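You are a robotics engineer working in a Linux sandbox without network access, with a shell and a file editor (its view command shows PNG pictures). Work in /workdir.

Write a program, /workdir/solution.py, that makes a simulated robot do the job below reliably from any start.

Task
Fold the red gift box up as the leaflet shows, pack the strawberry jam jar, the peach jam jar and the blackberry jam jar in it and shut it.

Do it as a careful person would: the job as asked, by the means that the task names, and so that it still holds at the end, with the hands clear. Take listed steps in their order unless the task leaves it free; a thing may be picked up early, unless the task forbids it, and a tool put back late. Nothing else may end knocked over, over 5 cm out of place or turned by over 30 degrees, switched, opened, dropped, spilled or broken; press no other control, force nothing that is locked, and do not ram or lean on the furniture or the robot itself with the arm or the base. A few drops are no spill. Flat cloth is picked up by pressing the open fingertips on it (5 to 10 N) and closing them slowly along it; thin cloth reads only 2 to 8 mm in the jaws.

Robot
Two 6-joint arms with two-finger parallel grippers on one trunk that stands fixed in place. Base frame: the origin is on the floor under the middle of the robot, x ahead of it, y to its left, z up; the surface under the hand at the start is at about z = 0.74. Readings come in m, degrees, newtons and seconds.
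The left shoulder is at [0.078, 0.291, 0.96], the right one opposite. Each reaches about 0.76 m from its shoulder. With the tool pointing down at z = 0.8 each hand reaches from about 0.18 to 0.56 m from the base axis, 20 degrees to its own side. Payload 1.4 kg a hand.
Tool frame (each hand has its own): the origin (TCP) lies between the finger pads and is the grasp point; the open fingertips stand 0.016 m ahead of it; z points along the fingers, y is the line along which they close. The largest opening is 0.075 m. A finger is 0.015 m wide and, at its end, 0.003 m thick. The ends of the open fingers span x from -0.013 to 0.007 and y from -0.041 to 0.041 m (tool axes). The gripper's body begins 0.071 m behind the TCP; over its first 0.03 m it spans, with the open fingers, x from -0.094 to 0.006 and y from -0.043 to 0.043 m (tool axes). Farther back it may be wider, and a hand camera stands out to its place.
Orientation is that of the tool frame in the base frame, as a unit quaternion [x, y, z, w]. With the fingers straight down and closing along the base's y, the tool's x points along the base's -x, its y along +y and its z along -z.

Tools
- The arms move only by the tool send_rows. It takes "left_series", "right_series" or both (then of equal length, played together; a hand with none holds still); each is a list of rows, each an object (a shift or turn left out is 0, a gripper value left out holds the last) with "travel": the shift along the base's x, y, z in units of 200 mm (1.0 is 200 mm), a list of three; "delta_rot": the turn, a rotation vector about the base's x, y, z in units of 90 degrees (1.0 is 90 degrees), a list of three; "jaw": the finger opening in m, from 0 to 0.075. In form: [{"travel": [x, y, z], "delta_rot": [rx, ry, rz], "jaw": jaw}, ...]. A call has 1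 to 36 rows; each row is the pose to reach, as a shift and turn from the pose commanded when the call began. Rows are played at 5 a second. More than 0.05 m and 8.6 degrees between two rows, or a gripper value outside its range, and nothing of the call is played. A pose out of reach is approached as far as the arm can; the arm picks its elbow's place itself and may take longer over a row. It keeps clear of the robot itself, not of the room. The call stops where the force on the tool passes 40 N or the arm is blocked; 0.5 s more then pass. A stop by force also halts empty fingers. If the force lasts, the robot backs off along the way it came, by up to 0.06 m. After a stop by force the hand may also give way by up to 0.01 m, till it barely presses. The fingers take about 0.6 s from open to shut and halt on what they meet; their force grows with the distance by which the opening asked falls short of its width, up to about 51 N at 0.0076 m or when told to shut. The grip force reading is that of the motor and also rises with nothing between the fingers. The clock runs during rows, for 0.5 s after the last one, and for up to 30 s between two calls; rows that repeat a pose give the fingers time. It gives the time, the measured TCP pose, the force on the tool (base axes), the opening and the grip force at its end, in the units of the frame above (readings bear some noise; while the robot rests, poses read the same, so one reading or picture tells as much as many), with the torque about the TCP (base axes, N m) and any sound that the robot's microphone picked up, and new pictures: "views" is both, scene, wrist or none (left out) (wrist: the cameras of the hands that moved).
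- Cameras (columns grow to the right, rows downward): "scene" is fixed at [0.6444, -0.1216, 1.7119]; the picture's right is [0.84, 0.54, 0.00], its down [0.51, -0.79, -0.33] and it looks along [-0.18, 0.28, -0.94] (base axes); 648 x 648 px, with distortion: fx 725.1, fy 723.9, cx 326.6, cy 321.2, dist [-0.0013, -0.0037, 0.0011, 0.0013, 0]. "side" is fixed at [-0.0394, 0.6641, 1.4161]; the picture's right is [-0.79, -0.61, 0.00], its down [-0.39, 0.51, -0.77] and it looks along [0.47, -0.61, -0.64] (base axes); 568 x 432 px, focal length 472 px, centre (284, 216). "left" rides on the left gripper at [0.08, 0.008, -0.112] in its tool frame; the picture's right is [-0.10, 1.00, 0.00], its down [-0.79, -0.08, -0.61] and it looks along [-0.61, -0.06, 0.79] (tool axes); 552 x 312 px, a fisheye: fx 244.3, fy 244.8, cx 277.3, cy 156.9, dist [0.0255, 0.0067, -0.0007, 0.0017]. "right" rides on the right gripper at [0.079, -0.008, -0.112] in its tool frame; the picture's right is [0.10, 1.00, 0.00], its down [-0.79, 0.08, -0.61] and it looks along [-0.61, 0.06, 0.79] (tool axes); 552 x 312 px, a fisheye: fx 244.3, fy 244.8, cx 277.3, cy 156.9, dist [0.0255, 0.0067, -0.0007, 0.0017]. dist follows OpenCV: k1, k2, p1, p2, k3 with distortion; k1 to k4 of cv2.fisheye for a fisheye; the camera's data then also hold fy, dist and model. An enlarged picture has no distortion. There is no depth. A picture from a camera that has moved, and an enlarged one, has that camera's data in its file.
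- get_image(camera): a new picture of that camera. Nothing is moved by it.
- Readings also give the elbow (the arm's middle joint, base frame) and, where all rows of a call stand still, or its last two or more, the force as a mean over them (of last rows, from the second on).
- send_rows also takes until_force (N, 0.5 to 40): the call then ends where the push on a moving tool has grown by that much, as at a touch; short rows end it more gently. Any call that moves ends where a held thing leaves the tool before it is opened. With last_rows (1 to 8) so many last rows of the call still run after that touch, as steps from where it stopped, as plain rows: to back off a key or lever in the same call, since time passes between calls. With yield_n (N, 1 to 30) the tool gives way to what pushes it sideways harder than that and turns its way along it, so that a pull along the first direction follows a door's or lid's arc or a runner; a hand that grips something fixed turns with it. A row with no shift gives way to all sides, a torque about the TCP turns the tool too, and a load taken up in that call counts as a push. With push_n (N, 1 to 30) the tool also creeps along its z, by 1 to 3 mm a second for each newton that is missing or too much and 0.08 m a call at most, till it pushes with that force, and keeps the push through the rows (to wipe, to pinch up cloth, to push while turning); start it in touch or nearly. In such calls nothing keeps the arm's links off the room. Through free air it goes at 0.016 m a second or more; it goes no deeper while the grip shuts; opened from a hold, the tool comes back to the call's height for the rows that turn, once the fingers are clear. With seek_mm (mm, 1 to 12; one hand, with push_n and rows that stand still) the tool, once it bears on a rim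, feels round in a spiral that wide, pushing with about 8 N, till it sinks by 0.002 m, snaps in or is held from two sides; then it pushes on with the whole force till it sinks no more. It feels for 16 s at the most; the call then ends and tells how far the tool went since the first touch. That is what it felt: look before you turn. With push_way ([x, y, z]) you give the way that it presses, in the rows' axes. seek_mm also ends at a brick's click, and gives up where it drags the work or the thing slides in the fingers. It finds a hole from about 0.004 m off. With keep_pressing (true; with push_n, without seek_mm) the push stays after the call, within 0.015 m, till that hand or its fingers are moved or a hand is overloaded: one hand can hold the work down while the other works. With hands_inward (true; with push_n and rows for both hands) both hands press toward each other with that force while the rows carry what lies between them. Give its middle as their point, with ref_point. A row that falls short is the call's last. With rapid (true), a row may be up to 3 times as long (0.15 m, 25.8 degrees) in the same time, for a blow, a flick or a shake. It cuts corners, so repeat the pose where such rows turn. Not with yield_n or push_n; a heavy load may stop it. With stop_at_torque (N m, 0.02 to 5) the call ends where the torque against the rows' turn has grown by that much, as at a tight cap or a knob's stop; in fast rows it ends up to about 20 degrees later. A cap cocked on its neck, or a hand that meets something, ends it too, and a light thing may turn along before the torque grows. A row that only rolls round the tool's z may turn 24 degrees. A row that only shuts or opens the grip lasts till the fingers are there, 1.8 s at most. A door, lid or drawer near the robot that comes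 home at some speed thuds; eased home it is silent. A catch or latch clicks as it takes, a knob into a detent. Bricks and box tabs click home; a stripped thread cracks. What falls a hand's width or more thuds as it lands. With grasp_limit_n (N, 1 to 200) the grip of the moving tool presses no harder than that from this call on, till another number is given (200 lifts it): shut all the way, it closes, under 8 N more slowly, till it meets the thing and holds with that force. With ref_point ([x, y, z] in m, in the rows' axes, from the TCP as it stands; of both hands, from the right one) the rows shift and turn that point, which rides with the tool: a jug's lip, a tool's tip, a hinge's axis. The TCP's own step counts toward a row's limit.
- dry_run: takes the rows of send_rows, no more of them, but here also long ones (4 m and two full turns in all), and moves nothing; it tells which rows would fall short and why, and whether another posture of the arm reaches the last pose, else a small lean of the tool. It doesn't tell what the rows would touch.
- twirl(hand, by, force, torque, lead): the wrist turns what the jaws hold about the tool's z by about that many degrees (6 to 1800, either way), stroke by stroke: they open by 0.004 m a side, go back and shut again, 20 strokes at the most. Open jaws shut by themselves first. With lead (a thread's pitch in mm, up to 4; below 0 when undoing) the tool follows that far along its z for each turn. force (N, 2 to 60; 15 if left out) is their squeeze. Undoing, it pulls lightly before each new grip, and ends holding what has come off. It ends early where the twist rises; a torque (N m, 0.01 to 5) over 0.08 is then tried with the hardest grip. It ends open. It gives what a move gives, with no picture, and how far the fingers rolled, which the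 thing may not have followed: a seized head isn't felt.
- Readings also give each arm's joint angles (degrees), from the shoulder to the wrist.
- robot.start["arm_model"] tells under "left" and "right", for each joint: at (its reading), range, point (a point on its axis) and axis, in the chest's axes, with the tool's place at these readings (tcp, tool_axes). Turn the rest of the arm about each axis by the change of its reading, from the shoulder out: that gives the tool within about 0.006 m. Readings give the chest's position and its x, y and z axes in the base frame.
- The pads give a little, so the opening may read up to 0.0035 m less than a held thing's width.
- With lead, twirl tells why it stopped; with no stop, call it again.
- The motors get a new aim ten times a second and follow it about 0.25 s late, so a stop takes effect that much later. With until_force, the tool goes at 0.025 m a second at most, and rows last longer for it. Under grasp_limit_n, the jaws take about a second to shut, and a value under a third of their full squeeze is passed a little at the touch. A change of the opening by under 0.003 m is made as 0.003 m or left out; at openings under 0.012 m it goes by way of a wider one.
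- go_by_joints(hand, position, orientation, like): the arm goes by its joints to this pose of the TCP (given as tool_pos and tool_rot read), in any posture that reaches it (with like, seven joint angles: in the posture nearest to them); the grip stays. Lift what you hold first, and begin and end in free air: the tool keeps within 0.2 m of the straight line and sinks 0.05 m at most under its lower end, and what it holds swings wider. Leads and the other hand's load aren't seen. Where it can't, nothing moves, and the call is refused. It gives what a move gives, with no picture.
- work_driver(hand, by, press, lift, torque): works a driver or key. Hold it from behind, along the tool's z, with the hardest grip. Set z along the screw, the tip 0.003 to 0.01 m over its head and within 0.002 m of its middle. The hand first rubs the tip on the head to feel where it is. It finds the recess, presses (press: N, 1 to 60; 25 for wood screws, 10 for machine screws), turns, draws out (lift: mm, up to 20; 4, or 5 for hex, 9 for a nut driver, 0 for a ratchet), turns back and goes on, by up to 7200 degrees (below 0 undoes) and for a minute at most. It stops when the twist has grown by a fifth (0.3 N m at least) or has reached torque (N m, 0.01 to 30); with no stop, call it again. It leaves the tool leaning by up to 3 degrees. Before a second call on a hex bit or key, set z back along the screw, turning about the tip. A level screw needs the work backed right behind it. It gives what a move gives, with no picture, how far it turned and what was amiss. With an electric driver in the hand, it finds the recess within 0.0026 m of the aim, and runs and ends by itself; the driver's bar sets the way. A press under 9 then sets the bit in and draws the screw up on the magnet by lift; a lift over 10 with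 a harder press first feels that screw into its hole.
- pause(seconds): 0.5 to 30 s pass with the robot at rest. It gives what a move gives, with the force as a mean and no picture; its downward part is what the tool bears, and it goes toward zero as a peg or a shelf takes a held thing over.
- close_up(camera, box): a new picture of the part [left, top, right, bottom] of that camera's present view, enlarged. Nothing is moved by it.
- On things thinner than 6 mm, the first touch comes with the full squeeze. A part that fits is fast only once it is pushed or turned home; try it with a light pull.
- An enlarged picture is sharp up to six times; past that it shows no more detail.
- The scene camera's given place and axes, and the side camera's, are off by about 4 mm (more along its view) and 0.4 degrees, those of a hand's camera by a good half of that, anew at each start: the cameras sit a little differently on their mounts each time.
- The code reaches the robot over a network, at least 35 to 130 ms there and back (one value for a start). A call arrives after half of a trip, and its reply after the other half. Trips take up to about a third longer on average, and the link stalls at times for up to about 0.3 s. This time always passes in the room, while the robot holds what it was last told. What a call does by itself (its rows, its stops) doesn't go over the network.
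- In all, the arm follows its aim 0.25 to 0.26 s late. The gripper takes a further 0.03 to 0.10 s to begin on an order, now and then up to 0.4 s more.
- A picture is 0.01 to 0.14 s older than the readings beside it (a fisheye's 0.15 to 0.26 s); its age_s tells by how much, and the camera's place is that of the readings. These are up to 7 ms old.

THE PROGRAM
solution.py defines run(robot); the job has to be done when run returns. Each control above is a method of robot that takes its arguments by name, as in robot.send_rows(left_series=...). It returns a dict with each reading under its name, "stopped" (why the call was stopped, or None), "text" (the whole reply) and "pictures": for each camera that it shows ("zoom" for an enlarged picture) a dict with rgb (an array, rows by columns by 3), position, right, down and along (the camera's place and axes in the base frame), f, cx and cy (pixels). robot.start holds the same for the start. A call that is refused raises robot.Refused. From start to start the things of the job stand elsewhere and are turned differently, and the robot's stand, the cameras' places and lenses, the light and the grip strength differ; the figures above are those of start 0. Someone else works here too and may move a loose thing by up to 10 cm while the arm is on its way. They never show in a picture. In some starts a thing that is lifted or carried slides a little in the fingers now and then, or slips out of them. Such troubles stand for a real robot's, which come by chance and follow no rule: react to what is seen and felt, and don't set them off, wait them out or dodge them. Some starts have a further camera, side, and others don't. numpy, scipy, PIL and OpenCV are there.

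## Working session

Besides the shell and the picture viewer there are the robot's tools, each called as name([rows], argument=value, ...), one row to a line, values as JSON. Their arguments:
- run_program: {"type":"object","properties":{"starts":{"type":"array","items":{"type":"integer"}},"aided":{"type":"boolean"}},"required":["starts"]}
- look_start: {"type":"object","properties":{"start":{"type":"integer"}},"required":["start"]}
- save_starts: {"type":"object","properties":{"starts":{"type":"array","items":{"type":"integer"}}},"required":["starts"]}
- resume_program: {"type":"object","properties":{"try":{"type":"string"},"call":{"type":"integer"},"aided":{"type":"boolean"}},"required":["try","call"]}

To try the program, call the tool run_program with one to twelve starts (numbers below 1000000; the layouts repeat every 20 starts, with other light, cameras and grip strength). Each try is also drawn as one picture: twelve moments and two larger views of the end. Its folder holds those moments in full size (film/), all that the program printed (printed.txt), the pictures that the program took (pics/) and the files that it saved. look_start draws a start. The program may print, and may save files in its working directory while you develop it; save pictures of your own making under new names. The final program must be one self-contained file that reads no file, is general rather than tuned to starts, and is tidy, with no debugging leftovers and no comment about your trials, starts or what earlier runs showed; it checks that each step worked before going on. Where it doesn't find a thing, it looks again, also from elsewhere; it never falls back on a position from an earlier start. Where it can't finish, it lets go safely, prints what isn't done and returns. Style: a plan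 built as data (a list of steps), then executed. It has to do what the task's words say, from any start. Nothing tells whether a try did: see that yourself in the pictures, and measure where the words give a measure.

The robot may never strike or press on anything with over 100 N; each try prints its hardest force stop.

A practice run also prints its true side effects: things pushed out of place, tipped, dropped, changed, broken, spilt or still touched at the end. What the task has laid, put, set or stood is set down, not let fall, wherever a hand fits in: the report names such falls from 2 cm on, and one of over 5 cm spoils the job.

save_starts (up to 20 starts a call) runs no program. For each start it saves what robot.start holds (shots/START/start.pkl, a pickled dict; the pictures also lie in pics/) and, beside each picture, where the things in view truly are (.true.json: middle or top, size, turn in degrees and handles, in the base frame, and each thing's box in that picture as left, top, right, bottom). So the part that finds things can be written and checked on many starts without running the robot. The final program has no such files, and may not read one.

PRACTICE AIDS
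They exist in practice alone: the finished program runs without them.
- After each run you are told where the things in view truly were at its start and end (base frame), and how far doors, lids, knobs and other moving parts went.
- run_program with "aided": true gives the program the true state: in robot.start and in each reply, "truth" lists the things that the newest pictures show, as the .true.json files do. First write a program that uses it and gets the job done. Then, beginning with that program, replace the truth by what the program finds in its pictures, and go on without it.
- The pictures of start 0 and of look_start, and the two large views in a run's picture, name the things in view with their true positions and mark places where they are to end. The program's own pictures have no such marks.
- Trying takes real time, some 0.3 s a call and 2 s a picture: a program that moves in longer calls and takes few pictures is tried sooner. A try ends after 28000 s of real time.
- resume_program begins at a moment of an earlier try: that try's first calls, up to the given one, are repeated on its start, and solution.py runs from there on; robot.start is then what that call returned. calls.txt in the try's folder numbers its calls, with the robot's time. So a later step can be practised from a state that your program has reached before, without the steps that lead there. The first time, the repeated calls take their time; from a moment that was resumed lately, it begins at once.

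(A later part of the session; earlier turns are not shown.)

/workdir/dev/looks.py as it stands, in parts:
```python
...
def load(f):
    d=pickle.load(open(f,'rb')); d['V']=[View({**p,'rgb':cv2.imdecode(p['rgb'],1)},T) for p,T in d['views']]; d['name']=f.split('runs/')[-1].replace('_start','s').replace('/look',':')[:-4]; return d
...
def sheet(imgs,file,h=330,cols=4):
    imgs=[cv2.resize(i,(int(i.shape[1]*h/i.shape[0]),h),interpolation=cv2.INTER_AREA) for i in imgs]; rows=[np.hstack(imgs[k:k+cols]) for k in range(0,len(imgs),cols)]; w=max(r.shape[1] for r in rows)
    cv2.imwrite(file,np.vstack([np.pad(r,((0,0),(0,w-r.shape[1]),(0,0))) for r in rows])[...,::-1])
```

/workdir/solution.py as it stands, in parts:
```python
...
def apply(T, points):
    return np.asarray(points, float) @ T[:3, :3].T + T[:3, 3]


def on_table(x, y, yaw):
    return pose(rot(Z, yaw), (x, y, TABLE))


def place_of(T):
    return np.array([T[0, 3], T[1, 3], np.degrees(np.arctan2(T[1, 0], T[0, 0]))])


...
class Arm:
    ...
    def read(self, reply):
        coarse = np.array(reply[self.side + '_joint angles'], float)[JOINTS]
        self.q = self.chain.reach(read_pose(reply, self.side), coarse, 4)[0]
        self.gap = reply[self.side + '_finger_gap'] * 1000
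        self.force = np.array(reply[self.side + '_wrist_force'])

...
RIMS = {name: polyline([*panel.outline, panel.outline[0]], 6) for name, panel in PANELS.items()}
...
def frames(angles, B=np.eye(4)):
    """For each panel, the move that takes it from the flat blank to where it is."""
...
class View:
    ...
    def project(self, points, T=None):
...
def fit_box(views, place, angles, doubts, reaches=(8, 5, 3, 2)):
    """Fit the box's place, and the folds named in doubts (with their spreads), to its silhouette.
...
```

```bash
cd /workdir; cat src/k_pack.py src/y_plan.py; cat dev/aid.py dev/x2.py dev/looks.py dev/mock.py dev/mock2.py dev/dry3.py dev/log.sh dev/from.sh dev/mk.sh
```

```text
# ---------------------------------------------------------------- the jars

JAR_WEIGHT = np.array([0, 0, 1.0, 0, 0, 0])
JAR_GRIP = np.array([-6, 0, 8.0])       # the point of the tool that goes 11 mm under the middle of a jar's lid


def on_jar(top, toward, tilt, jaw):
    return at(top - 11 * Z, lean(toward, tilt, -toward), JAR_GRIP, jaw=jaw)


def in_slot(slot, tilt):
    return on_jar(np.array([slot, 2, CARD + JAR_HEIGHT]), -X, tilt, JAR_WIDTH)


def choose_grasp(job, top, slot):
    """The way to lean the right hand that leaves it most room, both at the jar and in the box."""
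    def worth(azimuth, tilt):
        taking = [raised(on_jar(top, heading(azimuth), tilt, 60), up) for up in (0, 60)]
        return min(space.ease(taking), setting[tilt], 20) - 0.1 * abs(tilt - 20) - 0.02 * abs(azimuth - 50)
    space = Space(job, 'right')
    setting = {tilt: space.ease([placed(job.B, raised(in_slot(slot, tilt), up)) for up in (0, 75)])
               for tilt in range(20 if slot < 0 else 10, 36 if slot > 0 else 51, 5)}
    azimuth, tilt = max(product(range(-60, 151, 15), setting), key=lambda choice: worth(*choice))
    return heading(azimuth), tilt


def pack_jar(job, name, slot):
    """Take a jar by its lid and stand it in the box, slot mm from the middle."""
    hand = 'right'
    arm = job.arms[hand]
    top = job.room.jars.pop(name)
    toward, tilt = choose_grasp(job, top, slot)
    job.let_go(hand)
    job.travel(hand, raised(on_jar(top, toward, tilt, 60), 55))
    job.rig.move(hand, [raised(on_jar(top, toward, tilt, 60), 8), on_jar(top, toward, tilt, 60)], speed=12)
    job.rig.settle(hand)
    job.pinch(hand, 30, 36, 45)
    rim = [top + JAR_WIDTH / 2 * heading(a) - JAR_HEIGHT * Z for a in range(0, 360, 30)]
    arm.cargo = apply(inv(arm.now), rim)
    job.rig.move(hand, [raised(on_jar(top, toward, tilt, 0), 60)], speed=15, rest=0)
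    down = in_slot(slot, tilt)._replace(jaw=None)
    job.approach(hand, raised(in_slot(75, tilt)._replace(jaw=None), 75))
    aside = in_slot(slot - 7 * (slot <= 0), tilt)._replace(push=JAR_WEIGHT, jaw=None)
    job.move(hand, [placed(shift(0, 0, up), aside) for up in (72, 42)], speed=14)
    job.rig.settle(hand)
    job.move(hand, [placed(shift(0, 0, 5), aside), raised(down, 3)._replace(push=JAR_WEIGHT), raised(down, -2)], speed=6)
    arm.cargo = arm.cargo[:0]
    job.rig.grip(hand, 52)
    job.move(hand, [raised(down, 70), raised(in_slot(100, tilt)._replace(jaw=None), 70)], speed=16, rest=0)


# ---------------------------------------------------------------- the lid

def on_wing(e, angles, wing, gap, push=0, reach=33):
    """The front fingertip on a wing's outside, reach from its crease; the other finger is behind the lid."""
    T = frames({**angles, 'wing' + END[e]: wing})['wing' + END[e]]
    R = rot(X, angles['back'] + angles['lid'] - 90) @ lean(-e * X, 60, e * X)
    point = fingertip(R, -Y, gap + np.interp(wing, [40, 140], [7, 0]), -6)
    return at(apply(T, (e * (79.4 + reach), 156.4, 0)), R, point, push * T[:3, 2], gap)


def on_lid_edge(e, angles, gap):
    """The fingers astride a flat wing, their ends on the lid."""
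    R = on_wing(e, angles, 0, 0).T[:3, :3]
    return at(apply(frames(angles)['lid'], (e * 62, 150, CARD / 2)), R, TIP - 6 * X, jaw=gap)


def hold_lid(job, e):
    """Pinch the lid from one side and stand it upright."""
    hand = HAND_AT[e]
    job.approach(hand, backed(on_lid_edge(e, job.angles, 44), 75))
    job.move(hand, [on_lid_edge(e, job.angles, 44)], speed=12)
    job.holds[hand] = 'lid'
    job.pinch(hand, 30)
    job.angles.update(back=86, lid=2)
    job.move(hand, [on_lid_edge(e, job.angles, 0)], speed=6)


def fold_wing(job, e):
    """Fold a wing right over onto the lid, so that it springs back square; keep hold of both."""
    hand = HAND_AT[e]
    job.approach(hand, backed(placed(shift(0, 15, 0), on_wing(e, job.angles, 0, 46)), 45))
    job.move(hand, [placed(shift(0, 15, 0), on_wing(e, job.angles, 0, 46))], rest=0)
    job.move(hand, [on_wing(e, job.angles, wing, np.interp(wing, [90, 120, 160], [46, 36, 17]),
                            np.interp(wing, [0, 60, 100, 130], [0, 2, 2, 0])) for wing in range(0, 161, 20)], speed=7)
    job.move(hand, [on_wing(e, job.angles, 172, 8)], speed=5, rest=0, grasp_limit_n=12)
    job.holds[hand] = 'wing'
    job.pinch(hand, 12, 4.4, 12)
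    job.angles['wing' + END[e]] = 172


def free_wing(job, e):
    hand = HAND_AT[e]
    del job.holds[hand]
    path = [on_wing(e, job.angles, wing, gap) for wing, gap in ((160, 20), (130, 38), (100, 48), (70, 48))]
    job.move(hand, [*path, backed(path[-1], 50)], speed=10, rest=0, grasp_limit_n=200)
    job.angles['wing' + END[e]] = 95


def tuck_contacts(lid, tuck, reach=36):
    """Spots on the outsides of the tuck flap and of the lid, reach from the crease between them."""
    placed = frames({'back': 90, 'lid': lid, 'tuck': tuck})
    return apply(placed['tuck'], (0, 194.6 + reach, 0)), apply(placed['lid'], (0, 194.6 - reach, 0))


def lid_axes(roll):
    return rot(X, roll) @ lean(X, 35, -X)


def on_tuck(lid, tuck, forward=0, down=0):
    """The front fingertip on the tuck flap's outside; the other finger stays clear of the lid."""
    R = lid_axes(-8)
    return at(tuck_contacts(lid, tuck)[0], R, fingertip(R, -Y, 62 + np.interp(lid + tuck, [40, 120], [5, 0]), 6),
              -forward * Y - down * Z, 62)


def round_tuck(lid, tuck, down, slack=-1):
    """Lid and tuck flap between the fingertips, as a wedge."""
    front, back = tuck_contacts(lid, tuck)
    return at((front + back) / 2, lid_axes(lid + tuck / 2 - 90), TIP + 6 * X, -down * Z, norm(front - back) + slack)


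def on_lid(lid, roll, gap, down, reach=36):
    """The back fingertip on the lid."""
    R = lid_axes(roll)
    return at(tuck_contacts(lid, 0, reach)[1], R, fingertip(R, Y, gap, 6), -down * Z, gap)


def shut_lid(job):
    """Bend the tuck flap under, swing the lid down until the flap is behind the front wall, and press it home."""
    hand = 'left'

    def behind():
        return placed(shift(0, 16, 0), on_tuck(job.angles['back'] + job.angles['lid'] - 90, job.angles['tuck']))
    job.approach(hand, placed(shift(-45, 5, 20), behind()))
    job.move(hand, [behind()], rest=0)
    job.move(hand, [on_tuck(*stage) for stage in ((8, 35, 0.3, 2), (16, 44, 0, 3.6), (20, 55, -2, 6), (22, 70, -2, 5.5),
                                                 (24, 85, -2, 5))], speed=5)
    job.rig.settle(hand, 3, 3)
    job.move(hand, [round_tuck(28, 100, 5.5, 2), round_tuck(32, 112, 5), round_tuck(36, 120, 5)], speed=4, spin=3)
    job.move(hand, [round_tuck(lid, 120, 4.2) for lid in (45, 55, 64)], speed=4, spin=3)
    job.rig.settle(hand, 3, 3)
    job.move(hand, [on_lid(64, 22, 48, 5), on_lid(66, 8, 58, 6)], speed=4, spin=3)
    job.move(hand, [on_lid(78, 5, 58, 8), on_lid(90, 5, 58, 9)], speed=4)
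    job.move(hand, [on_lid(88, 5, 58, 0), raised(on_lid(90, 5, 58, 0), 30), raised(on_lid(90, 5, 0, 0, 12), 30)], rest=0)
    job.move(hand, [on_lid(89, 5, 0, 0, 12), on_lid(91, 5, 0, 9, 12)], speed=6)
    job.move(hand, [on_lid(90, 5, 0, 0, 12), raised(on_lid(90, 5, 0, 0, 12), 60)], speed=10, rest=0)
    job.angles.update(back=90, lid=90, tuck=90)


# ---------------------------------------------------------------- the plan

def uses(hand, *aims):
    return [(hand, aim) for aim in aims]


def crease_uses(panel):
    gap = CREASES[panel][1]
    return uses('left', on_crease(panel, -3, 60, gap), on_crease(panel, -3, 4, gap), on_crease(panel, 55, 6, gap))


def pinch_uses(pinch, shapes):
    return uses('left', raised(backed(pinch.astride(20), 45), 25), pinch.astride(20), *map(pinch.aim, shapes))


def end_uses(e):
    """The poses of the hand that folds the ears and creases the flap at one end, and of the one that holds."""
    ears = [on_ear(e, wall, angle) for wall in ('front', 'back') for angle in (0, 50, 90, 130, 175)]
    return uses(HAND_AT[-e], CLAMPS[-e].aim({'front': 90}), backed(CLAMPS[-e].aim({'front': 80}, jaw=30), 50)) + uses(
        HAND_AT[e], *ears, on_ear(e, 'back', 0, 60), scoop(e, 0, 20, 32, 16, 5), backed(scoop(e, 0, 20, 32, 16, 5), 50),
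        scoop(e, 70, 55, 32, 22), deep_pinch(e, 42, 50, 60), deep_pinch(e, 0, 105, 0))


def roll_uses(e):
    start = before_roll(e, 22)
    return uses(HAND_AT[e], raised(backed(start, 45), 35), start, prop(e, 88, 62, OPEN, 10, 25), prop(e, 97, -7, 9, 36))


WALLS_UP = {'front': 85, 'back': 80, 'tuck': 20}
BUILT = {**WALLS_UP, **{name + end: 90 for name in ('front ear', 'back ear', 'outer', 'top', 'inner') for end in 'LR'}}
UPRIGHT = {'back': 86, 'lid': 2}
SLOTS = {'strawberry': 45.5, 'peach': 0, 'blackberry': -45.5}

FOR_FRONT = Station(np.array([375, 220, -5]), FLAT, crease_uses('front') + pinch_uses(
    FRONT_PINCH, [{'front': angle} for angle in (90, 120, 146)]))
FOR_BACK = Station(np.array([385, 160, -24]), {'front': 83}, crease_uses('tuck') + uses(
    'right', on_base(6), on_base(75)) + pinch_uses(TUCK_PINCH, map(back_shape, (30, 65, 100, 125, 150))))
FOR_FLAPS = Station(np.array([375, 225, -90]), WALLS_UP, crease_uses('innerL') + crease_uses('innerR') + uses(
    'left', TUCK_PINCH.aim(WALLS_UP)) + end_uses(1))
FOR_SIDES = Station(np.array([390, 220, -81]), {**WALLS_UP, 'outerR': 22, 'topR': 46, 'innerR': 17},
                    end_uses(-1) + roll_uses(-1) + roll_uses(1) + uses(
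    'right', astride_ear(1, 55), astride_ear(1, 75, 21)))
FOR_JARS = Station(np.array([385, 100, -90]), BUILT, uses('right', prop(1, 90, 0, 9, 30), *(
    raised(in_slot(slot, 35 if slot > 0 else 45), up) for slot in SLOTS.values() for up in (0, 75))) + [
    (HAND_AT[e], aim) for e in END for aim in (backed(on_wing(e, UPRIGHT, 0, 46), 45), on_wing(e, UPRIGHT, 90, 46),
                                               on_wing(e, UPRIGHT, 172, 8))] + uses(
    'left', placed(shift(0, 16, 0), on_tuck(-5, 22)), round_tuck(28, 100, 0), round_tuck(64, 120, 0)))

Step = namedtuple('Step', 'what action arguments', defaults=((),))
PLAN = [
    Step('find the blank and the jars', survey),
    Step('calibrate the right arm', calibrate, ('right',)),
    Step('calibrate the left arm', calibrate, ('left',)),
    Step('turn the blank', turn_blank, (FOR_FRONT,)),
    Step('lift the front wall', lift_flap, ('front',)),
    Step('fold the front wall up', raise_front, (FOR_BACK,)),
    Step('lift the tuck flap', lift_flap, ('tuck',)),
    Step('fold the back wall up', raise_back, (FOR_FLAPS,)),
    Step('lift the right flap', lift_flap, ('innerR',)),
    Step('lift the left flap', lift_flap, ('innerL',)),
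    Step('hold the box on the left', clamp_front, (-1,)),
    Step('fold the right back ear in', fold_ear, (1, 'back')),
    Step('fold the right front ear in', fold_ear, (1, 'front')),
    Step('crease the right flap', crease_top, (1,)),
    Step('hold the box on the right', clamp_front, (1, FOR_SIDES)),
    Step('fold the left back ear in', fold_ear, (-1, 'back')),
    Step('fold the left front ear in', fold_ear, (-1, 'front')),
    Step('crease the left flap', crease_top, (-1,)),
    Step('roll the left wall in', roll_side, (-1,)),
    Step('hold the back wall upright', hold_ear, (1,)),
    Step('lock the left wall', lock_side, (-1,)),
    Step('roll the right wall in', roll_side, (1,)),
    Step('lock the right wall', lock_side, (1,)),
    Step('clear the left hand', Job.park, ('left',)),
    Step('bring the box to the jars', hold_side, (1, FOR_JARS)),
    *(Step(f'pack the {name} jam jar', pack_jar, (name, slot)) for name, slot in SLOTS.items()),
    Step('hold the lid', hold_lid, (-1,)),
    Step('fold the right wing', fold_wing, (1,)),
    Step('fold the left wing', fold_wing, (-1,)),
    Step('let go of the left wing', free_wing, (-1,)),
    Step('let go of the right wing', free_wing, (1,)),
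    Step('clear the right hand', Job.park, ('right',)),
    Step('shut the lid', shut_lid),
    Step('clear the left hand', Job.park, ('left',)),
]


# ---- development harness: truth instead of pictures, a log of every call, saved states for resuming
import pickle, os, sys, inspect
TN={'front wall':'front','back wall':'back','lid':'lid','tuck flap':'tuck'}
for e,w in (('L','left'),('R','right')):
    TN.update({f'{w} front ear':'front ear'+e,f'{w} back ear':'back ear'+e,f'{w} lid wing':'wing'+e,f'{w} outer wall':'outer'+e,f'{w} wall top':'top'+e,f'{w} inner wall':'inner'+e})
class Spy:
    def __init__(s,robot):
        s.r=robot; s.start=robot.start; s.Refused=robot.Refused; s.n=0; s.ang={}; s.B=None; s.jars={}; s.z=(0,0); s.clock=0; s.job=None; s.log=open('log.txt','w'); s.shown={}; s.k=0; s.step=0; s.see(robot.start)
    def see(s,r):
        s.clock=r.get('clock',s.clock)
        for t in r.get('truth',[]):
            n=t['name']
            if n=='red gift box': s.B=on_table(t['centre'][0]*1e3,t['centre'][1]*1e3,t['yaw']); s.z=(t['centre'][2]*1e3-741,t['tilt'])
            elif n[13:] in TN: s.ang[TN[n[13:]]]=t['now']
            elif 'jam' in n: s.jars[n.split()[0]]=(np.array(t['centre'])*1e3+JAR_HEIGHT/2*Z,t['tilt'])
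    def __getattr__(s,name):
        f=getattr(s.r,name)
        def call(**k):
            r=f(**k); s.n+=1; s.see(r); s.last=r
            odd={x:r[x] for x in r if not x.startswith(('left_','right_','chest','arm_m')) and x not in ('text','clock','pictures','truth') and 'joints allow' not in x and r[x]}
            if odd: s.say('   !!',str(odd)[:230])
            return r
        return call
    def say(s,*a): print(*a,file=s.log,flush=True)
    def report(s,hands):
        if any(f.function=='calibrate' for f in inspect.stack(0)): return
        job=s.job; st=[f for f in inspect.stack(0)[2:] if f.function not in ('move','play','<module>','run','main','_run_code','_run_module_as_main','swing','grip','perform')]
        name='/'.join(f.function for f in st[:2][::-1]); i=lambda v:','.join('%.0f'%x for x in v); out=[f'{s.n} {s.clock:.0f}s {name}']
        B=s.B if s.B is not None else job.B
        if B is not None and job.B is not None:
            for h in hands:
                a=job.arms[h]; out.append(f"{h[0]}({i(apply(inv(B)@a.now,TIP))}) e({i(B[:3,:3].T@(apply(a.now,TIP)-apply(a.aim,TIP)))}) g{a.gap:.1f}"+(f" S{s.last[h+'_grasp_force']:.0f}" if a.gap>a.row.jaw+2 else '')+(f" r({i(B[:3,:3].T@w)})" if abs(w:=turn_of(a.now[:3,:3]@a.aim[:3,:3].T)).max()>2.5 else ''))
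            for k,v in s.ang.items():
                if abs(v-s.shown.get(k,0))>0.9: out.append(f'{k.replace(" ","")}={v:.0f}'); s.shown[k]=v
            d=np.r_[place_of(inv(job.B)@B),s.z]
            if abs(d).max()>1.6: out.append('box '+i(d))
            for k,(p,t) in s.jars.items():
                if norm(p-s.shown.get(k,p))>1.5: out.append(f'{k[:5]}({i(apply(inv(B),p))})t{t}')
                if k not in s.shown or norm(p-s.shown[k])>1.5: s.shown[k]=p
        s.say(*out)
def spy_on(job):
    spy=job.robot; spy.job=job
_play=Rig.play
def play(self,plans,*a,**k):
    try: return _play(self,plans,*a,**k)
    finally: self.robot.report(list(plans))
Rig.play=play
SAVE=True
def true_look(job,hand=None,**doubts):
    spy=job.robot; guess=(place_of(job.B),dict(job.angles))
    if SAVE and not (hand is None and job.angles==FLAT and spy.n>30 and spy.n%3):
        views=[job.close_up(surface(job.angles,job.B))]+([job.view(hand)] if hand else [])
        arms={h:(a.now,a.gap,a.body(a.q,a.gap)[1]) for h,a in job.arms.items()}
        pickle.dump(dict(views=[({**v.picture,'rgb':cv2.imencode('.png',v.picture['rgb'])[1]},v.T) for v in views],guess=guess,B=spy.B,ang=dict(spy.ang),jars=dict(spy.jars),step=spy.step,arms=arms),open('look%03d.pkl'%spy.n,'wb'))
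    job.B=spy.B if spy.B is not None else job.B; job.angles.update(spy.ang); job.room.jars.update({k:p for k,(p,t) in spy.jars.items() if k in job.room.jars})
def true_up(job): job.B=job.robot.B
def true_jars(job): job.room.jars={k:p for k,(p,t) in job.robot.jars.items()}
Job.true_up=true_up
def perform(job,steps):
    spy=job.robot; spy.job=job
    for k in steps:
        step=PLAN[k]; spy.step=k; spy.say('##',k,step.what,job.B is not None and place_of(job.B).round())
        try: step.action(job,*step.arguments)
        except Trouble as t:
            import traceback; where='/'.join(f'{f.name}' for f in traceback.extract_tb(t.__traceback__)[1:]); print('TROUBLE',k,step.what,t,where); spy.say('TROUBLE',t,where); snap(job,'trouble'); return False
        if k>1: mark(job)
    return True
def snap(job,name,camera='scene',half=190):
    spy=job.robot; spy.k+=1; v=View(spy.get_image(camera=camera)['pictures'][camera]); rgb=v.picture['rgb']
    if half:
        u=v.project(apply(job.B,[0,20,50]))[0]; w=half*v.picture['f']/norm(v.T[:3,3]-job.B[:3,3]); size=np.array(rgb.shape[1::-1])-1
        rgb=spy.close_up(camera=camera,box=[int(x) for x in (*np.clip(u-w,0,size),*np.clip(u+w,0,size))])['pictures']['zoom']['rgb']
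    cv2.imwrite(f'p{spy.n:03d}_{name}_{camera}.png',rgb[...,::-1])
def key(r): return '/workdir/dev/state/n%.1f_%.0f.pkl'%(r['clock'],sum(r['left_joint angles'])+sum(r['right_joint angles']))
def mark(job,name=''):
    spy=job.robot; r=spy.pause(seconds=0.5); job.robot=job.rig.robot=None
    pickle.dump((flatten(job),spy.n,spy.ang,spy.B,spy.jars,spy.shown),open(key(r),'wb')); job.robot=job.rig.robot=spy
    spy.say('MARK',name,spy.n,r['clock'])
def flatten(job):
    arms={h:{**{k:v for k,v in a.__dict__.items() if k!='chain'},'row':tuple(a.row),'chain':a.chain.__dict__} for h,a in job.arms.items()}
    return dict(job={k:v for k,v in job.__dict__.items() if k not in ('robot','rig','room','arms')},room=job.room.__dict__,arms=arms,rig={k:v for k,v in job.rig.__dict__.items() if k not in ('robot','arms')})
def restore(robot,file=None):
    spy=Spy(robot); d,spy.n,ang,B,jars,spy.shown=pickle.load(open(file or key(robot.start),'rb')); spy.ang={**ang,**spy.ang}; spy.jars={**jars,**spy.jars}; spy.B=B if spy.B is None else spy.B
    spy.start=pickle.load(open('/workdir/shots/10/start.pkl','rb')); job=Job(spy); job.__dict__.update(d['job']); job.room.__dict__.update(d['room']); job.rig.__dict__.update(d['rig'])
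    for h,a in job.arms.items():
        x=d['arms'][h]; a.chain.__dict__.update(x.pop('chain')); a.__dict__.update(x); a.row=Row(*a.row)
    spy.job=job; return job
def run(robot):
    Job.look=true_look; Job.find_jars=true_jars; job=Job(Spy(robot))
    perform(job,range(len(PLAN)))
# saved looks: load(), sheet()
import glob,os,pickle
def load(f):
    d=pickle.load(open(f,'rb')); d['V']=[View({**p,'rgb':cv2.imdecode(p['rgb'],1)},T) for p,T in d['views']]; d['name']=f.split('runs/')[-1].replace('_start','s').replace('/look',':')[:-4]; return d
def outline(view,B,ang,img=None,color=(0,255,0),names=None):
    img=view.picture['rgb'].copy() if img is None else img
    for n,T in frames(ang,B).items():
        if names is None or n in names: cv2.polylines(img,[np.clip(view.project(apply(T,RIMS[n]))*8,-2e4,2e4).astype('i4')],False,color,1,cv2.LINE_AA,3)
    return img
def sheet(imgs,file,h=330,cols=4):
    imgs=[cv2.resize(i,(int(i.shape[1]*h/i.shape[0]),h),interpolation=cv2.INTER_AREA) for i in imgs]; rows=[np.hstack(imgs[k:k+cols]) for k in range(0,len(imgs),cols)]; w=max(r.shape[1] for r in rows)
    cv2.imwrite(file,np.vstack([np.pad(r,((0,0),(0,w-r.shape[1]),(0,0))) for r in rows])[...,::-1])
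# smoke test of a fresh-start program: every call returns the start
import os,pickle; os.chdir('/tmp'); exec(open('/workdir/solution.py').read())
st=pickle.load(open('/workdir/shots/10/start.pkl','rb'))
class Rb:
    start=st; Refused=Exception
    def __getattr__(s,n): return lambda **k: dict(st,stopped=None)
run(Rb())
# smoke test of a resuming program on an ideal robot: mock2.py clock
import sys,glob,os
src=open('/workdir/dev/dry3.py').read(); exec(src[:src.index('finally:')].replace('try: run(rb)','run(rb)').replace("self.clicks+=1; return r","self.clicks+=1; self.robot.last=st; return r"))
# offline dry run on an ideal robot.  usage: dry3.py [state clock]
import sys,os,glob,time
os.chdir('/tmp'); exec(open('/workdir/solution.py').read()); exec(open('/workdir/dev/dist.py').read())
N=os.environ.get('S','10'); L=pickle.load(open(f'/workdir/runs/066_start{N}/log.pkl','rb')); st=L['start']
import json; st['truth']=[t for f in glob.glob(f'/workdir/shots/{N}/pics/*.true.json') for t in json.load(open(f))['things'] if 'now' not in t]
if len(sys.argv)>1:
    F=sorted(glob.glob('/workdir/dev/state/n%s*pkl'%sys.argv[1]),key=os.path.getmtime)[-1]; key=lambda r:F if r is st else '/tmp/dry.pkl'
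class Rb:
    start=st; Refused=Exception; t=0.
    def send_rows(s,**k):
        s.t+=0.6+0.2*len(k.get('left_series') or k['right_series']); return dict(st,stopped=None,clock=s.t,truth=[],text='')
    def get_image(s,camera): return dict(pictures=L['scene']['pictures'])
    def close_up(s,**k): return dict(pictures=L['zoom']['pictures'])
    def go_by_joints(s,**k): return dict(st,clock=s.t,truth=[])
    def pause(s,**k): return dict(st,clock=s.t,truth=[])
Arm.read=lambda s,r:None if hasattr(s,'q') else s.__dict__.update(q=np.array(r[s.side+'_joint angles'],float)[JOINTS],gap=75)
snap=lambda *a,**k:None; expect=lambda *a:None; true_look=lambda job,*a,**k:None
W={}; PLAN[1:3]=[Step('cal',lambda job:None)]*2; mark=lambda *a:None
def play(self,plans,*a,**k):
    job=self.robot.job
    if job.B is None: job.B=job.robot.B
    name='/'.join(f.function for f in [f for f in inspect.stack(0)[1:] if f.function not in ('move','play','<module>','run','main','swing','grip','perform')][:2][::-1]); name=str(self.robot.step)+name
    for h,rows in plans.items():
        sp=Space(job,h); arm=job.arms[h]; w=W.setdefault((name,h[0]),{})
        for row in rows[::2]:
            H,Lk=arm.body(row.q,max(row.jaw,40*('pack' in name))); d=dict(joint=arm.chain.margin(row.q),trunk=sp.from_trunk(row.q,row.jaw),room=min(job.room.clearance(H).min(),job.room.clearance(Lk).min()-42),arms=min(t.query(P)[0].min()-a-b for t,a in zip(sp.trees,(0,42)) for P,b in ((H,0),(Lk,42)))-20)
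            for x,v in d.items(): w[x]=min(w.get(x,999),round(v))
    r=_play(self,plans,*a,**k)
    for h in plans: a=job.arms[h]; a.q=a.row.q; a.gap=max(a.row.jaw,40 if 'pack' in PLAN[self.robot.step].what and h=='right' else 2.5) if a.row.jaw or 'lift_flap' not in name else 58
    self.clicks+=1; return r
Rig.play=play; rb=Rb(); t0=time.time()
try: run(rb)
finally:
    for k,w in W.items():
        bad={x:v for x,v in w.items() if v<2}
        if bad: print(*k,bad,end='; ')
    print(); print(*[l.split()[1]+l[l.index('['):].strip().replace(' ','') for l in open('log.txt') if l[:5] in ('## 3 ','## 4 ','## 6 ','## 8 ','## 15','## 23')],'pushes',sum('turn_blank/travel' in l for l in open('log.txt')))
    print('sim %.0f s, cpu %.0f s'%(rb.t,time.time()-t0))
# usage: log.sh from_step [to_step] [run dir]
d=${3:-$(ls -d /workdir/runs/* | tail -1)}; awk -v a="^## $1 " -v b="^## ${2:-999} " '$0~a{f=1} $0~b{f=0} f' $d/log.txt | grep -v '^MARK' | sed -e 's/approach\/travel/appr/' -e "s/; the commanded pose.*//" | cut -c1-${W:-150}
# usage: from.sh first [last]  -> builds a solution that resumes at PLAN step first
cd /workdir; cat > dev/x4.py <<F
def run(robot):
    Job.look=true_look; Job.find_jars=true_jars; job=restore(robot)
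    perform(job,range($1,${2:-len(PLAN)}))
F
sh dev/mk.sh x4
cd /workdir; cat src/[a-y]_*.py dev/aid.py dev/$1.py > solution.py
```

```bash
cd /workdir; ls runs/ | tail -30; for d in runs/069_start{10,16,17,7} runs/073_start10 runs/074_start10 runs/075* runs/076* runs/081*; do echo $d $(ls $d/look*.pkl 2>/dev/null | wc -l); done; cat > /tmp/t1.py <<'E'
import sys,time
exec(open('/workdir/solution.py').read()); exec(open('/workdir/dev/looks.py').read())
for f in sorted(glob.glob('/workdir/runs/074_start10/look*.pkl')):
    d=load(f); g=d['guess']
    print(d['name'],d['step'],len(d['V']),(place_of(d['B'])-g[0]).round(1),{k:(round(g[1][k]),round(v)) for k,v in d['ang'].items() if abs(v-g[1][k])>3}, d['V'][0].red.shape)
E
python3 /tmp/t1.py
```

```text
066_start11
066_start13
066_start16
066_start17
066_start19
066_start2
066_start6
066_start7
066_start9
067_start10
068_start17
069_start10
069_start16
069_start17
069_start7
070_start16
070_start2
071_start16
071_start2
072_start7
073_start10
074_start10
075_start10
076_start10
077_start10
078_start10
079_start10
080_start10
081_start10
082_start10
runs/069_start10 24
runs/069_start16 13
runs/069_start17 21
runs/069_start7 15
runs/073_start10 15
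runs/074_start10 15
runs/075_start10 2
runs/076_start10 3
runs/081_start10 2
074s10:199 7 2 [1. 2. 0.] {'tuck': (20, 27)} (648, 648)
074s10:204 7 2 [ 0. -1.  0.] {'front': (76, 70)} (648, 648)
074s10:222 8 2 [7. 0. 0.] {'back': (80, 73)} (648, 648)
074s10:243 9 2 [ 1. -3.  0.] {'innerR': (20, 26)} (648, 648)
074s10:264 10 2 [-1.  1.  0.] {'innerL': (20, 25)} (648, 648)
074s10:271 11 2 [1. 0. 0.] {} (648, 648)
074s10:278 12 2 [ 0. -1.  0.] {'back': (60, 55), 'back earR': (91, 87)} (648, 648)
074s10:285 13 2 [2. 1. 1.] {} (648, 648)
074s10:307 14 2 [ 1.  2. -1.] {'front': (90, 76)} (648, 648)
074s10:315 15 2 [ 6.  0. -1.] {} (648, 648)
074s10:322 16 2 [-1.  0.  0.] {'back': (60, 55), 'back earL': (91, 87)} (648, 648)
074s10:329 17 2 [ 2. -2.  0.] {} (648, 648)
074s10:347 18 2 [ 0. -1.  0.] {'front': (90, 76), 'outerL': (25, 20), 'innerL': (17, 23), 'topL': (46, 38)} (648, 648)
074s10:355 19 2 [ 6.  6. -5.] {'back': (90, 67), 'back earR': (90, 87)} (648, 648)
074s10:358 19 2 [0. 0. 0.] {} (648, 648)
```

```bash
cd /workdir; cat > dev/t_look.py <<'E'
import sys,time
exec(open('/workdir/solution.py').read()); exec(open('/workdir/dev/looks.py').read())
pat=sys.argv[1:] or ['069*','073*','074*','075*','076*','081*']
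use=os.environ.get('V','01')
for f in sorted(sum([glob.glob(f'/workdir/runs/{p}/look*.pkl') for p in pat],[])):
    d=load(f); g=d['guess']; t0=time.time()
    doubts={n:10 for n,a in g[1].items() if abs(a)>3}
    V=[v for k,v in enumerate(d['V']) if str(k) in use]
    if not V: continue
    p,a,u,share=fit_box(V,g[0],g[1],doubts)
    e=place_of(inv(d['B'])@on_table(*p))
    print(d['name'],d['step'],len(V),'g',(place_of(d['B'])-g[0]).round(0),'e',e.round(1),'%.2f'%share,' '.join(f"{k.replace(' ','')}:{d['ang'].get(k,0):.0f}{a[k]-d['ang'].get(k,0):+.0f}({u[3+i]:.0f})" for i,k in enumerate(doubts) if abs(a[k]-d['ang'].get(k,0))>2),'%.1fs'%(time.time()-t0))
E
python3 dev/t_look.py 069_start10 069_start17 073* 074* 075* 076*
```

```text
069s10:004 1 1 g [0. 0. 0.] e [-0. -0. -0.] 0.91  0.0s
069s10:022 1 1 g [0. 0. 0.] e [ 0. -0. -0.] 0.92  0.0s
069s10:023 2 1 g [0. 0. 0.] e [-0. -0. -0.] 0.92  0.0s
069s10:044 3 2 g [0. 0. 0.] e [-0. -0. -0.] 0.96  0.0s
069s10:055 3 2 g [0. 0. 0.] e [0.4 0.1 0.3] 0.96  0.0s
069s10:064 3 1 g [ 4. -0. -0.] e [-0.5  0.2  0. ] 0.89  0.0s
069s10:067 3 2 g [0. 0. 0.] e [-0.6  0.1  0. ] 0.96  0.0s
069s10:076 3 1 g [ 21. -89.  -5.] e [-86.5  -0.4   0.6] 0.08  0.0s
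069s10:079 3 2 g [0. 0. 0.] e [0.1 0.1 0.1] 0.94  0.0s
069s10:088 3 1 g [ 0. -4.  2.] e [0.8 0.2 0.1] 1.01  0.0s
069s10:091 3 2 g [0. 0. 0.] e [0.8 0.1 0.1] 0.97  0.0s
069s10:100 3 1 g [ 0.  0. -0.] e [ 1.  -0.2 -0.5] 0.96  0.0s
069s10:103 3 2 g [0. 0. 0.] e [ 1.  -0.2 -0.5] 0.97  0.0s
069s10:112 3 1 g [ 1. -0.  0.] e [ 0.7 -0.5 -0.3] 0.97  0.0s
069s10:115 3 2 g [0. 0. 0.] e [ 0.6 -0.5 -0.3] 0.98  0.0s
069s10:124 3 1 g [-5. 13. -3.] e [ 0.  -0.4  0.4] 0.95  0.0s
069s10:127 3 2 g [0. 0. 0.] e [ 0.  -0.3  0.4] 0.98  0.0s
069s10:136 3 1 g [-2.  2.  0.] e [ 0.2 -0.4 -0.3] 0.94  0.0s
069s10:139 3 2 g [0. 0. 0.] e [ 0.1 -0.3 -0.3] 0.98  0.0s
069s10:145 3 1 g [13.  2. -0.] e [-0.6 -0.5  0.1] 0.88  0.0s
069s10:149 4 2 g [0. 0. 0.] e [-0.7 -0.5  0.1] 0.93  0.0s
069s10:166 5 2 g [ 0. -2.  0.] e [-0.6 -0.1  0.3] 0.93  0.0s
069s10:182 6 2 g [0. 5. 0.] e [ 0.1 -0.6 -0.1] 0.92 front:76+4(0) 0.0s
069s10:199 7 2 g [1. 2. 0.] e [-0.  -0.8 -0.2] 0.96 front:76+4(0) tuck:27-2(1) 0.0s
069s17:004 1 1 g [0. 0. 0.] e [0. 0. 0.] 0.93  0.0s
069s17:022 1 1 g [0. 0. 0.] e [ 0.  0. -0.] 0.94  0.0s
069s17:023 2 1 g [0. 0. 0.] e [0. 0. 0.] 0.92  0.0s
069s17:044 3 2 g [0. 0. 0.] e [0. 0. 0.] 0.94  0.0s
069s17:055 3 2 g [0. 0. 0.] e [ 0.2  0.6 -0.9] 0.92  0.0s
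069s17:064 3 1 g [  -7. -110.   -8.] e [-107.1   -5.2    5.9] 0.03  0.0s
069s17:067 3 2 g [0. 0. 0.] e [ 0.2  1.1 -0.1] 0.95  0.0s
069s17:076 3 1 g [ 2. -1.  0.] e [ 0.6  1.3 -0.6] 0.95  0.0s
069s17:079 3 2 g [0. 0. 0.] e [ 0.6  1.3 -0.6] 0.94  0.0s
069s17:088 3 1 g [ 0. -2.  0.] e [ 0.6  1.1 -0.4] 0.90  0.0s
069s17:091 3 2 g [0. 0. 0.] e [ 0.6  1.1 -0.4] 0.94  0.0s
069s17:100 3 1 g [ 0. -2.  1.] e [ 0.4  1.2 -0.5] 0.92  0.0s
069s17:103 3 2 g [0. 0. 0.] e [ 0.5  1.2 -0.5] 0.94  0.0s
069s17:112 3 1 g [-9. 20. -3.] e [ 1.9 -0.7 -0.6] 0.15  0.0s
069s17:115 3 2 g [0. 0. 0.] e [ 1.1  0.3 -0.9] 0.97  0.0s
069s17:124 3 1 g [ 2.  2. -1.] e [ 1.6 -0.3 -0.4] 0.94  0.0s
069s17:127 3 2 g [0. 0. 0.] e [ 1.6 -0.3 -0.4] 0.93  0.0s
069s17:136 3 1 g [-16.   5.  -4.] e [ 2.  -1.4 -0. ] 0.90  0.0s
069s17:139 3 2 g [0. 0. 0.] e [ 2.  -1.4 -0.1] 0.93  0.0s
069s17:148 3 1 g [ 5.  6. -0.] e [ 1.5 -1.2  0.1] 0.87  0.0s
069s17:152 4 2 g [0. 0. 0.] e [ 1.5 -1.2  0.1] 0.94  0.0s
073s10:199 7 2 g [1. 2. 0.] e [-0.  -0.8 -0.2] 0.94 front:76+4(0) tuck:27-3(1) 0.0s
073s10:204 7 2 g [ 0. -1.  0.] e [-0.5  0.1 -0.3] 0.91 front:69+4(0) 0.0s
073s10:222 8 2 g [7. 0. 1.] e [ 0.1 -0.1 -0.4] 0.71 front:69+4(0) back:73+3(0) 0.0s
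073s10:243 9 2 g [ 1. -3.  0.] e [-0.1 -0.4 -0.4] 0.89 front:69+4(0) innerR:26-2(1) 0.0s
073s10:264 10 2 g [0. 0. 0.] e [-0.1  0.   0.1] 0.87 front:69+4(0) tuck:21+2(0) 0.0s
073s10:272 11 2 g [ 8. -1.  0.] e [-0.   0.4 -0.4] 0.80 front:88+3(0) 0.0s
073s10:279 12 2 g [0. 0. 0.] e [ 0.1  0.6 -0.4] 0.74 front:88+3(0) tuck:21+21(0) backearR:85+8(1) 0.0s
073s10:286 13 2 g [2. 1. 1.] e [ 0.4 -0.  -0.4] 0.88 front:88+4(0) tuck:21+3(0) frontearR:91-7(9) backearR:85+8(1) 0.0s
073s10:308 14 2 g [ 2.  2. -1.] e [ 0.5 -0.2 -0.2] 0.83 front:76+3(0) tuck:21+2(0) innerL:25-2(1) frontearR:91-5(9) backearR:85+8(1) outerR:28-5(1) topR:44+4(7) innerR:16+6(7) 0.0s
073s10:317 15 2 g [ 6. -1.  0.] e [-0.  -0.7 -0.2] 0.83 front:90+7(1) tuck:21+3(0) backearR:85+8(1) 0.0s
073s10:324 16 2 g [-1.  0.  0.] e [-0.1 -0.2  0.2] 0.67 front:90+12(6) tuck:21+21(0) backearL:87+6(9) backearR:85+8(1) 0.0s
073s10:331 17 2 g [ 1. -1. -1.] e [0.1 0.2 0.4] 0.91 front:90+5(9) tuck:21+2(0) frontearL:94-3(10) backearL:87+7(1) innerL:25-2(1) backearR:85+8(1) innerR:16+2(7) 0.0s
073s10:345 18 2 g [ 1. -1.  0.] e [ 0.  -0.5  0. ] 0.83 outerL:23+3(3) frontearR:91+2(6) backearR:85+7(1) topR:44+2(7) 0.0s
073s10:351 19 2 g [0. 0. 0.] e [-1.2 -0.6  0.1] 0.79 front:90-5(9) back:73+2(0) topL:48+9(4) innerL:17-6(4) backearR:85+3(3) outerR:28-3(2) topR:44+2(7) innerR:16+5(7) 0.0s
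073s10:371 20 2 g [ 1. -1. -1.] e [-0.2  0.6  0.3] 0.72 frontearL:89+4(10) topL:82+11(10) innerL:99-9(10) backearR:85+10(2) topR:43+5(5) 0.0s
074s10:199 7 2 g [1. 2. 0.] e [-0.  -0.8 -0.2] 0.97 front:76+4(0) tuck:27-3(1) 0.0s
074s10:204 7 2 g [ 0. -1.  0.] e [-0.5  0.1 -0.3] 0.91 front:70+3(0) 0.0s
074s10:222 8 2 g [7. 0. 0.] e [0.4 0.  0.5] 0.58 front:70+4(0) back:73+14(0) 0.0s
074s10:243 9 2 g [ 1. -3.  0.] e [ 0.  -0.5  0.3] 0.88 front:70+4(0) 0.0s
074s10:264 10 2 g [-1.  1.  0.] e [-0.2 -0.1  0.5] 0.82 front:70+4(0) tuck:20+2(0) 0.0s
074s10:271 11 2 g [1. 0. 0.] e [ 0.3  0.7 -0.1] 0.74 front:90+8(1) 0.0s
074s10:278 12 2 g [ 0. -1.  0.] e [-0.1  0.2 -0.2] 0.65 front:90+5(1) tuck:20+21(0) backearR:87+8(1) innerR:26+3(0) 0.0s
074s10:285 13 2 g [2. 1. 1.] e [ 0.3 -0.7 -0.3] 0.92 front:90+7(1) tuck:20+3(0) backearR:87+8(1) 0.0s
074s10:307 14 2 g [ 1.  2. -1.] e [ 0.  -0.1 -0. ] 0.85 front:76+3(0) tuck:20+2(0) innerL:25-2(1) frontearR:92-6(9) backearR:87+8(1) outerR:22-5(1) topR:49+4(7) innerR:18+6(7) 0.0s
074s10:315 15 2 g [ 6.  0. -1.] e [ 0.1 -0.1  0.4] 0.85 front:89+3(0) tuck:20+2(0) backearR:87+8(1) outerR:22-5(3) topR:49+4(7) innerR:18+6(7) 0.0s
074s10:322 16 2 g [-1.  0.  0.] e [0.5 0.2 0.3] 0.72 front:89+11(2) tuck:20+14(1) backearL:87+8(1) backearR:87+7(1) topR:49+2(7) innerR:18+3(7) 0.0s
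074s10:329 17 2 g [ 2. -2.  0.] e [ 0.  -0.8 -0.2] 0.90 front:90+3(9) tuck:20+3(0) frontearL:93-2(10) backearR:87+7(1) topR:49+2(7) innerR:18+2(7) 0.0s
074s10:347 18 2 g [ 0. -1.  0.] e [-0.3 -0.4 -0.4] 0.68 front:76+14(10) tuck:20+2(0) backearL:87-2(2) topL:38+3(6) innerL:23-7(7) backearR:87+12(2) topR:49+4(6) innerR:18+2(6) 0.0s
074s10:355 19 2 g [ 6.  6. -5.] e [-1.  -0.4  0.3] 0.48 back:67+5(2) topL:38+4(6) backearR:87+6(6) 0.0s
074s10:358 19 2 g [0. 0. 0.] e [0.7 0.  0. ] 0.77 front:76+3(0) tuck:20+2(0) backearL:87+13(1) outerL:19-3(1) backearR:86+6(5) topR:49+3(7) 0.0s
075s10:344 18 2 g [ 0. -1.  0.] e [-0.2 -0.6 -0.3] 0.66 tuck:20+2(0) outerL:20-3(1) topL:38+7(6) backearR:87+7(1) innerR:18+2(7) 0.0s
075s10:362 19 2 g [ 1. -1. -1.] e [0.9 2.3 0.2] 0.79 back:55+4(0) tuck:20-3(0) frontearL:90+4(10) topL:64+30(9) innerL:116-26(10) outerR:22-3(1) topR:49+7(6) 0.0s
076s10:344 18 2 g [ 0. -1.  0.] e [-0.2 -0.6 -0.3] 0.73 tuck:20+2(0) outerL:20-3(1) topL:38+6(6) backearR:87+7(1) topR:49+2(6) 0.0s
076s10:362 19 2 g [ 1. -1. -1.] e [ 1.  -0.2  0.4] 0.68 front:90-8(2) frontearL:90+3(10) topL:64+28(9) innerL:116-26(10) backearR:87+5(4) topR:49+5(6) 0.0s
076s10:373 19 1 g [ 0. -1. -1.] e [-9.8 -1.   0.4] 0.52 back:55+35(0) tuck:20-5(8) topR:49-6(7) 0.0s
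```

```bash
cd /workdir; cat > /tmp/t2.py <<'E'
exec(open('/workdir/solution.py').read()); exec(open('/workdir/dev/looks.py').read())
ims=[]
for n in ('278','358'):
    d=load(f'/workdir/runs/074_start10/look{n}.pkl'); v=d['V'][0]
    k=2
    img=cv2.resize(v.picture['rgb'],None,fx=k,fy=k,interpolation=cv2.INTER_CUBIC)
    for nm,T in frames(d['ang'],d['B']).items():
        for p in (v.project(apply(T,RIMS[nm]))+0.5)*k-0.5: cv2.circle(img,tuple((p*8).astype(int)),6,(0,255,0),-1,cv2.LINE_AA,3)
    ims.append(img[150:1150,150:1150]); print(d['ang'])
sheet(ims,'/tmp/s.png',1000,2)
E
python3 /tmp/t2.py
```

```text
{'front': 90.0, 'front earR': -1.0, 'outerR': 0.1, 'innerR': 25.5, 'back': 54.9, 'topR': 0.2, 'back earR': 87.4, 'front earL': -1.0, 'outerL': 0.3, 'back earL': -1.1, 'innerL': 25.1, 'topL': 0.2, 'wingR': 0.6, 'lid': 2.6, 'tuck': 20.5, 'wingL': 0.1}
{'front': 76.0, 'front earR': 91.5, 'outerR': 22.1, 'innerR': 17.6, 'back': 67.0, 'topR': 48.7, 'back earR': 86.2, 'front earL': 93.3, 'outerL': 19.4, 'back earL': 86.7, 'innerL': 22.9, 'topL': 37.9, 'wingR': 0.5, 'lid': 2.2, 'tuck': 20.5, 'wingL': 0.1}
```

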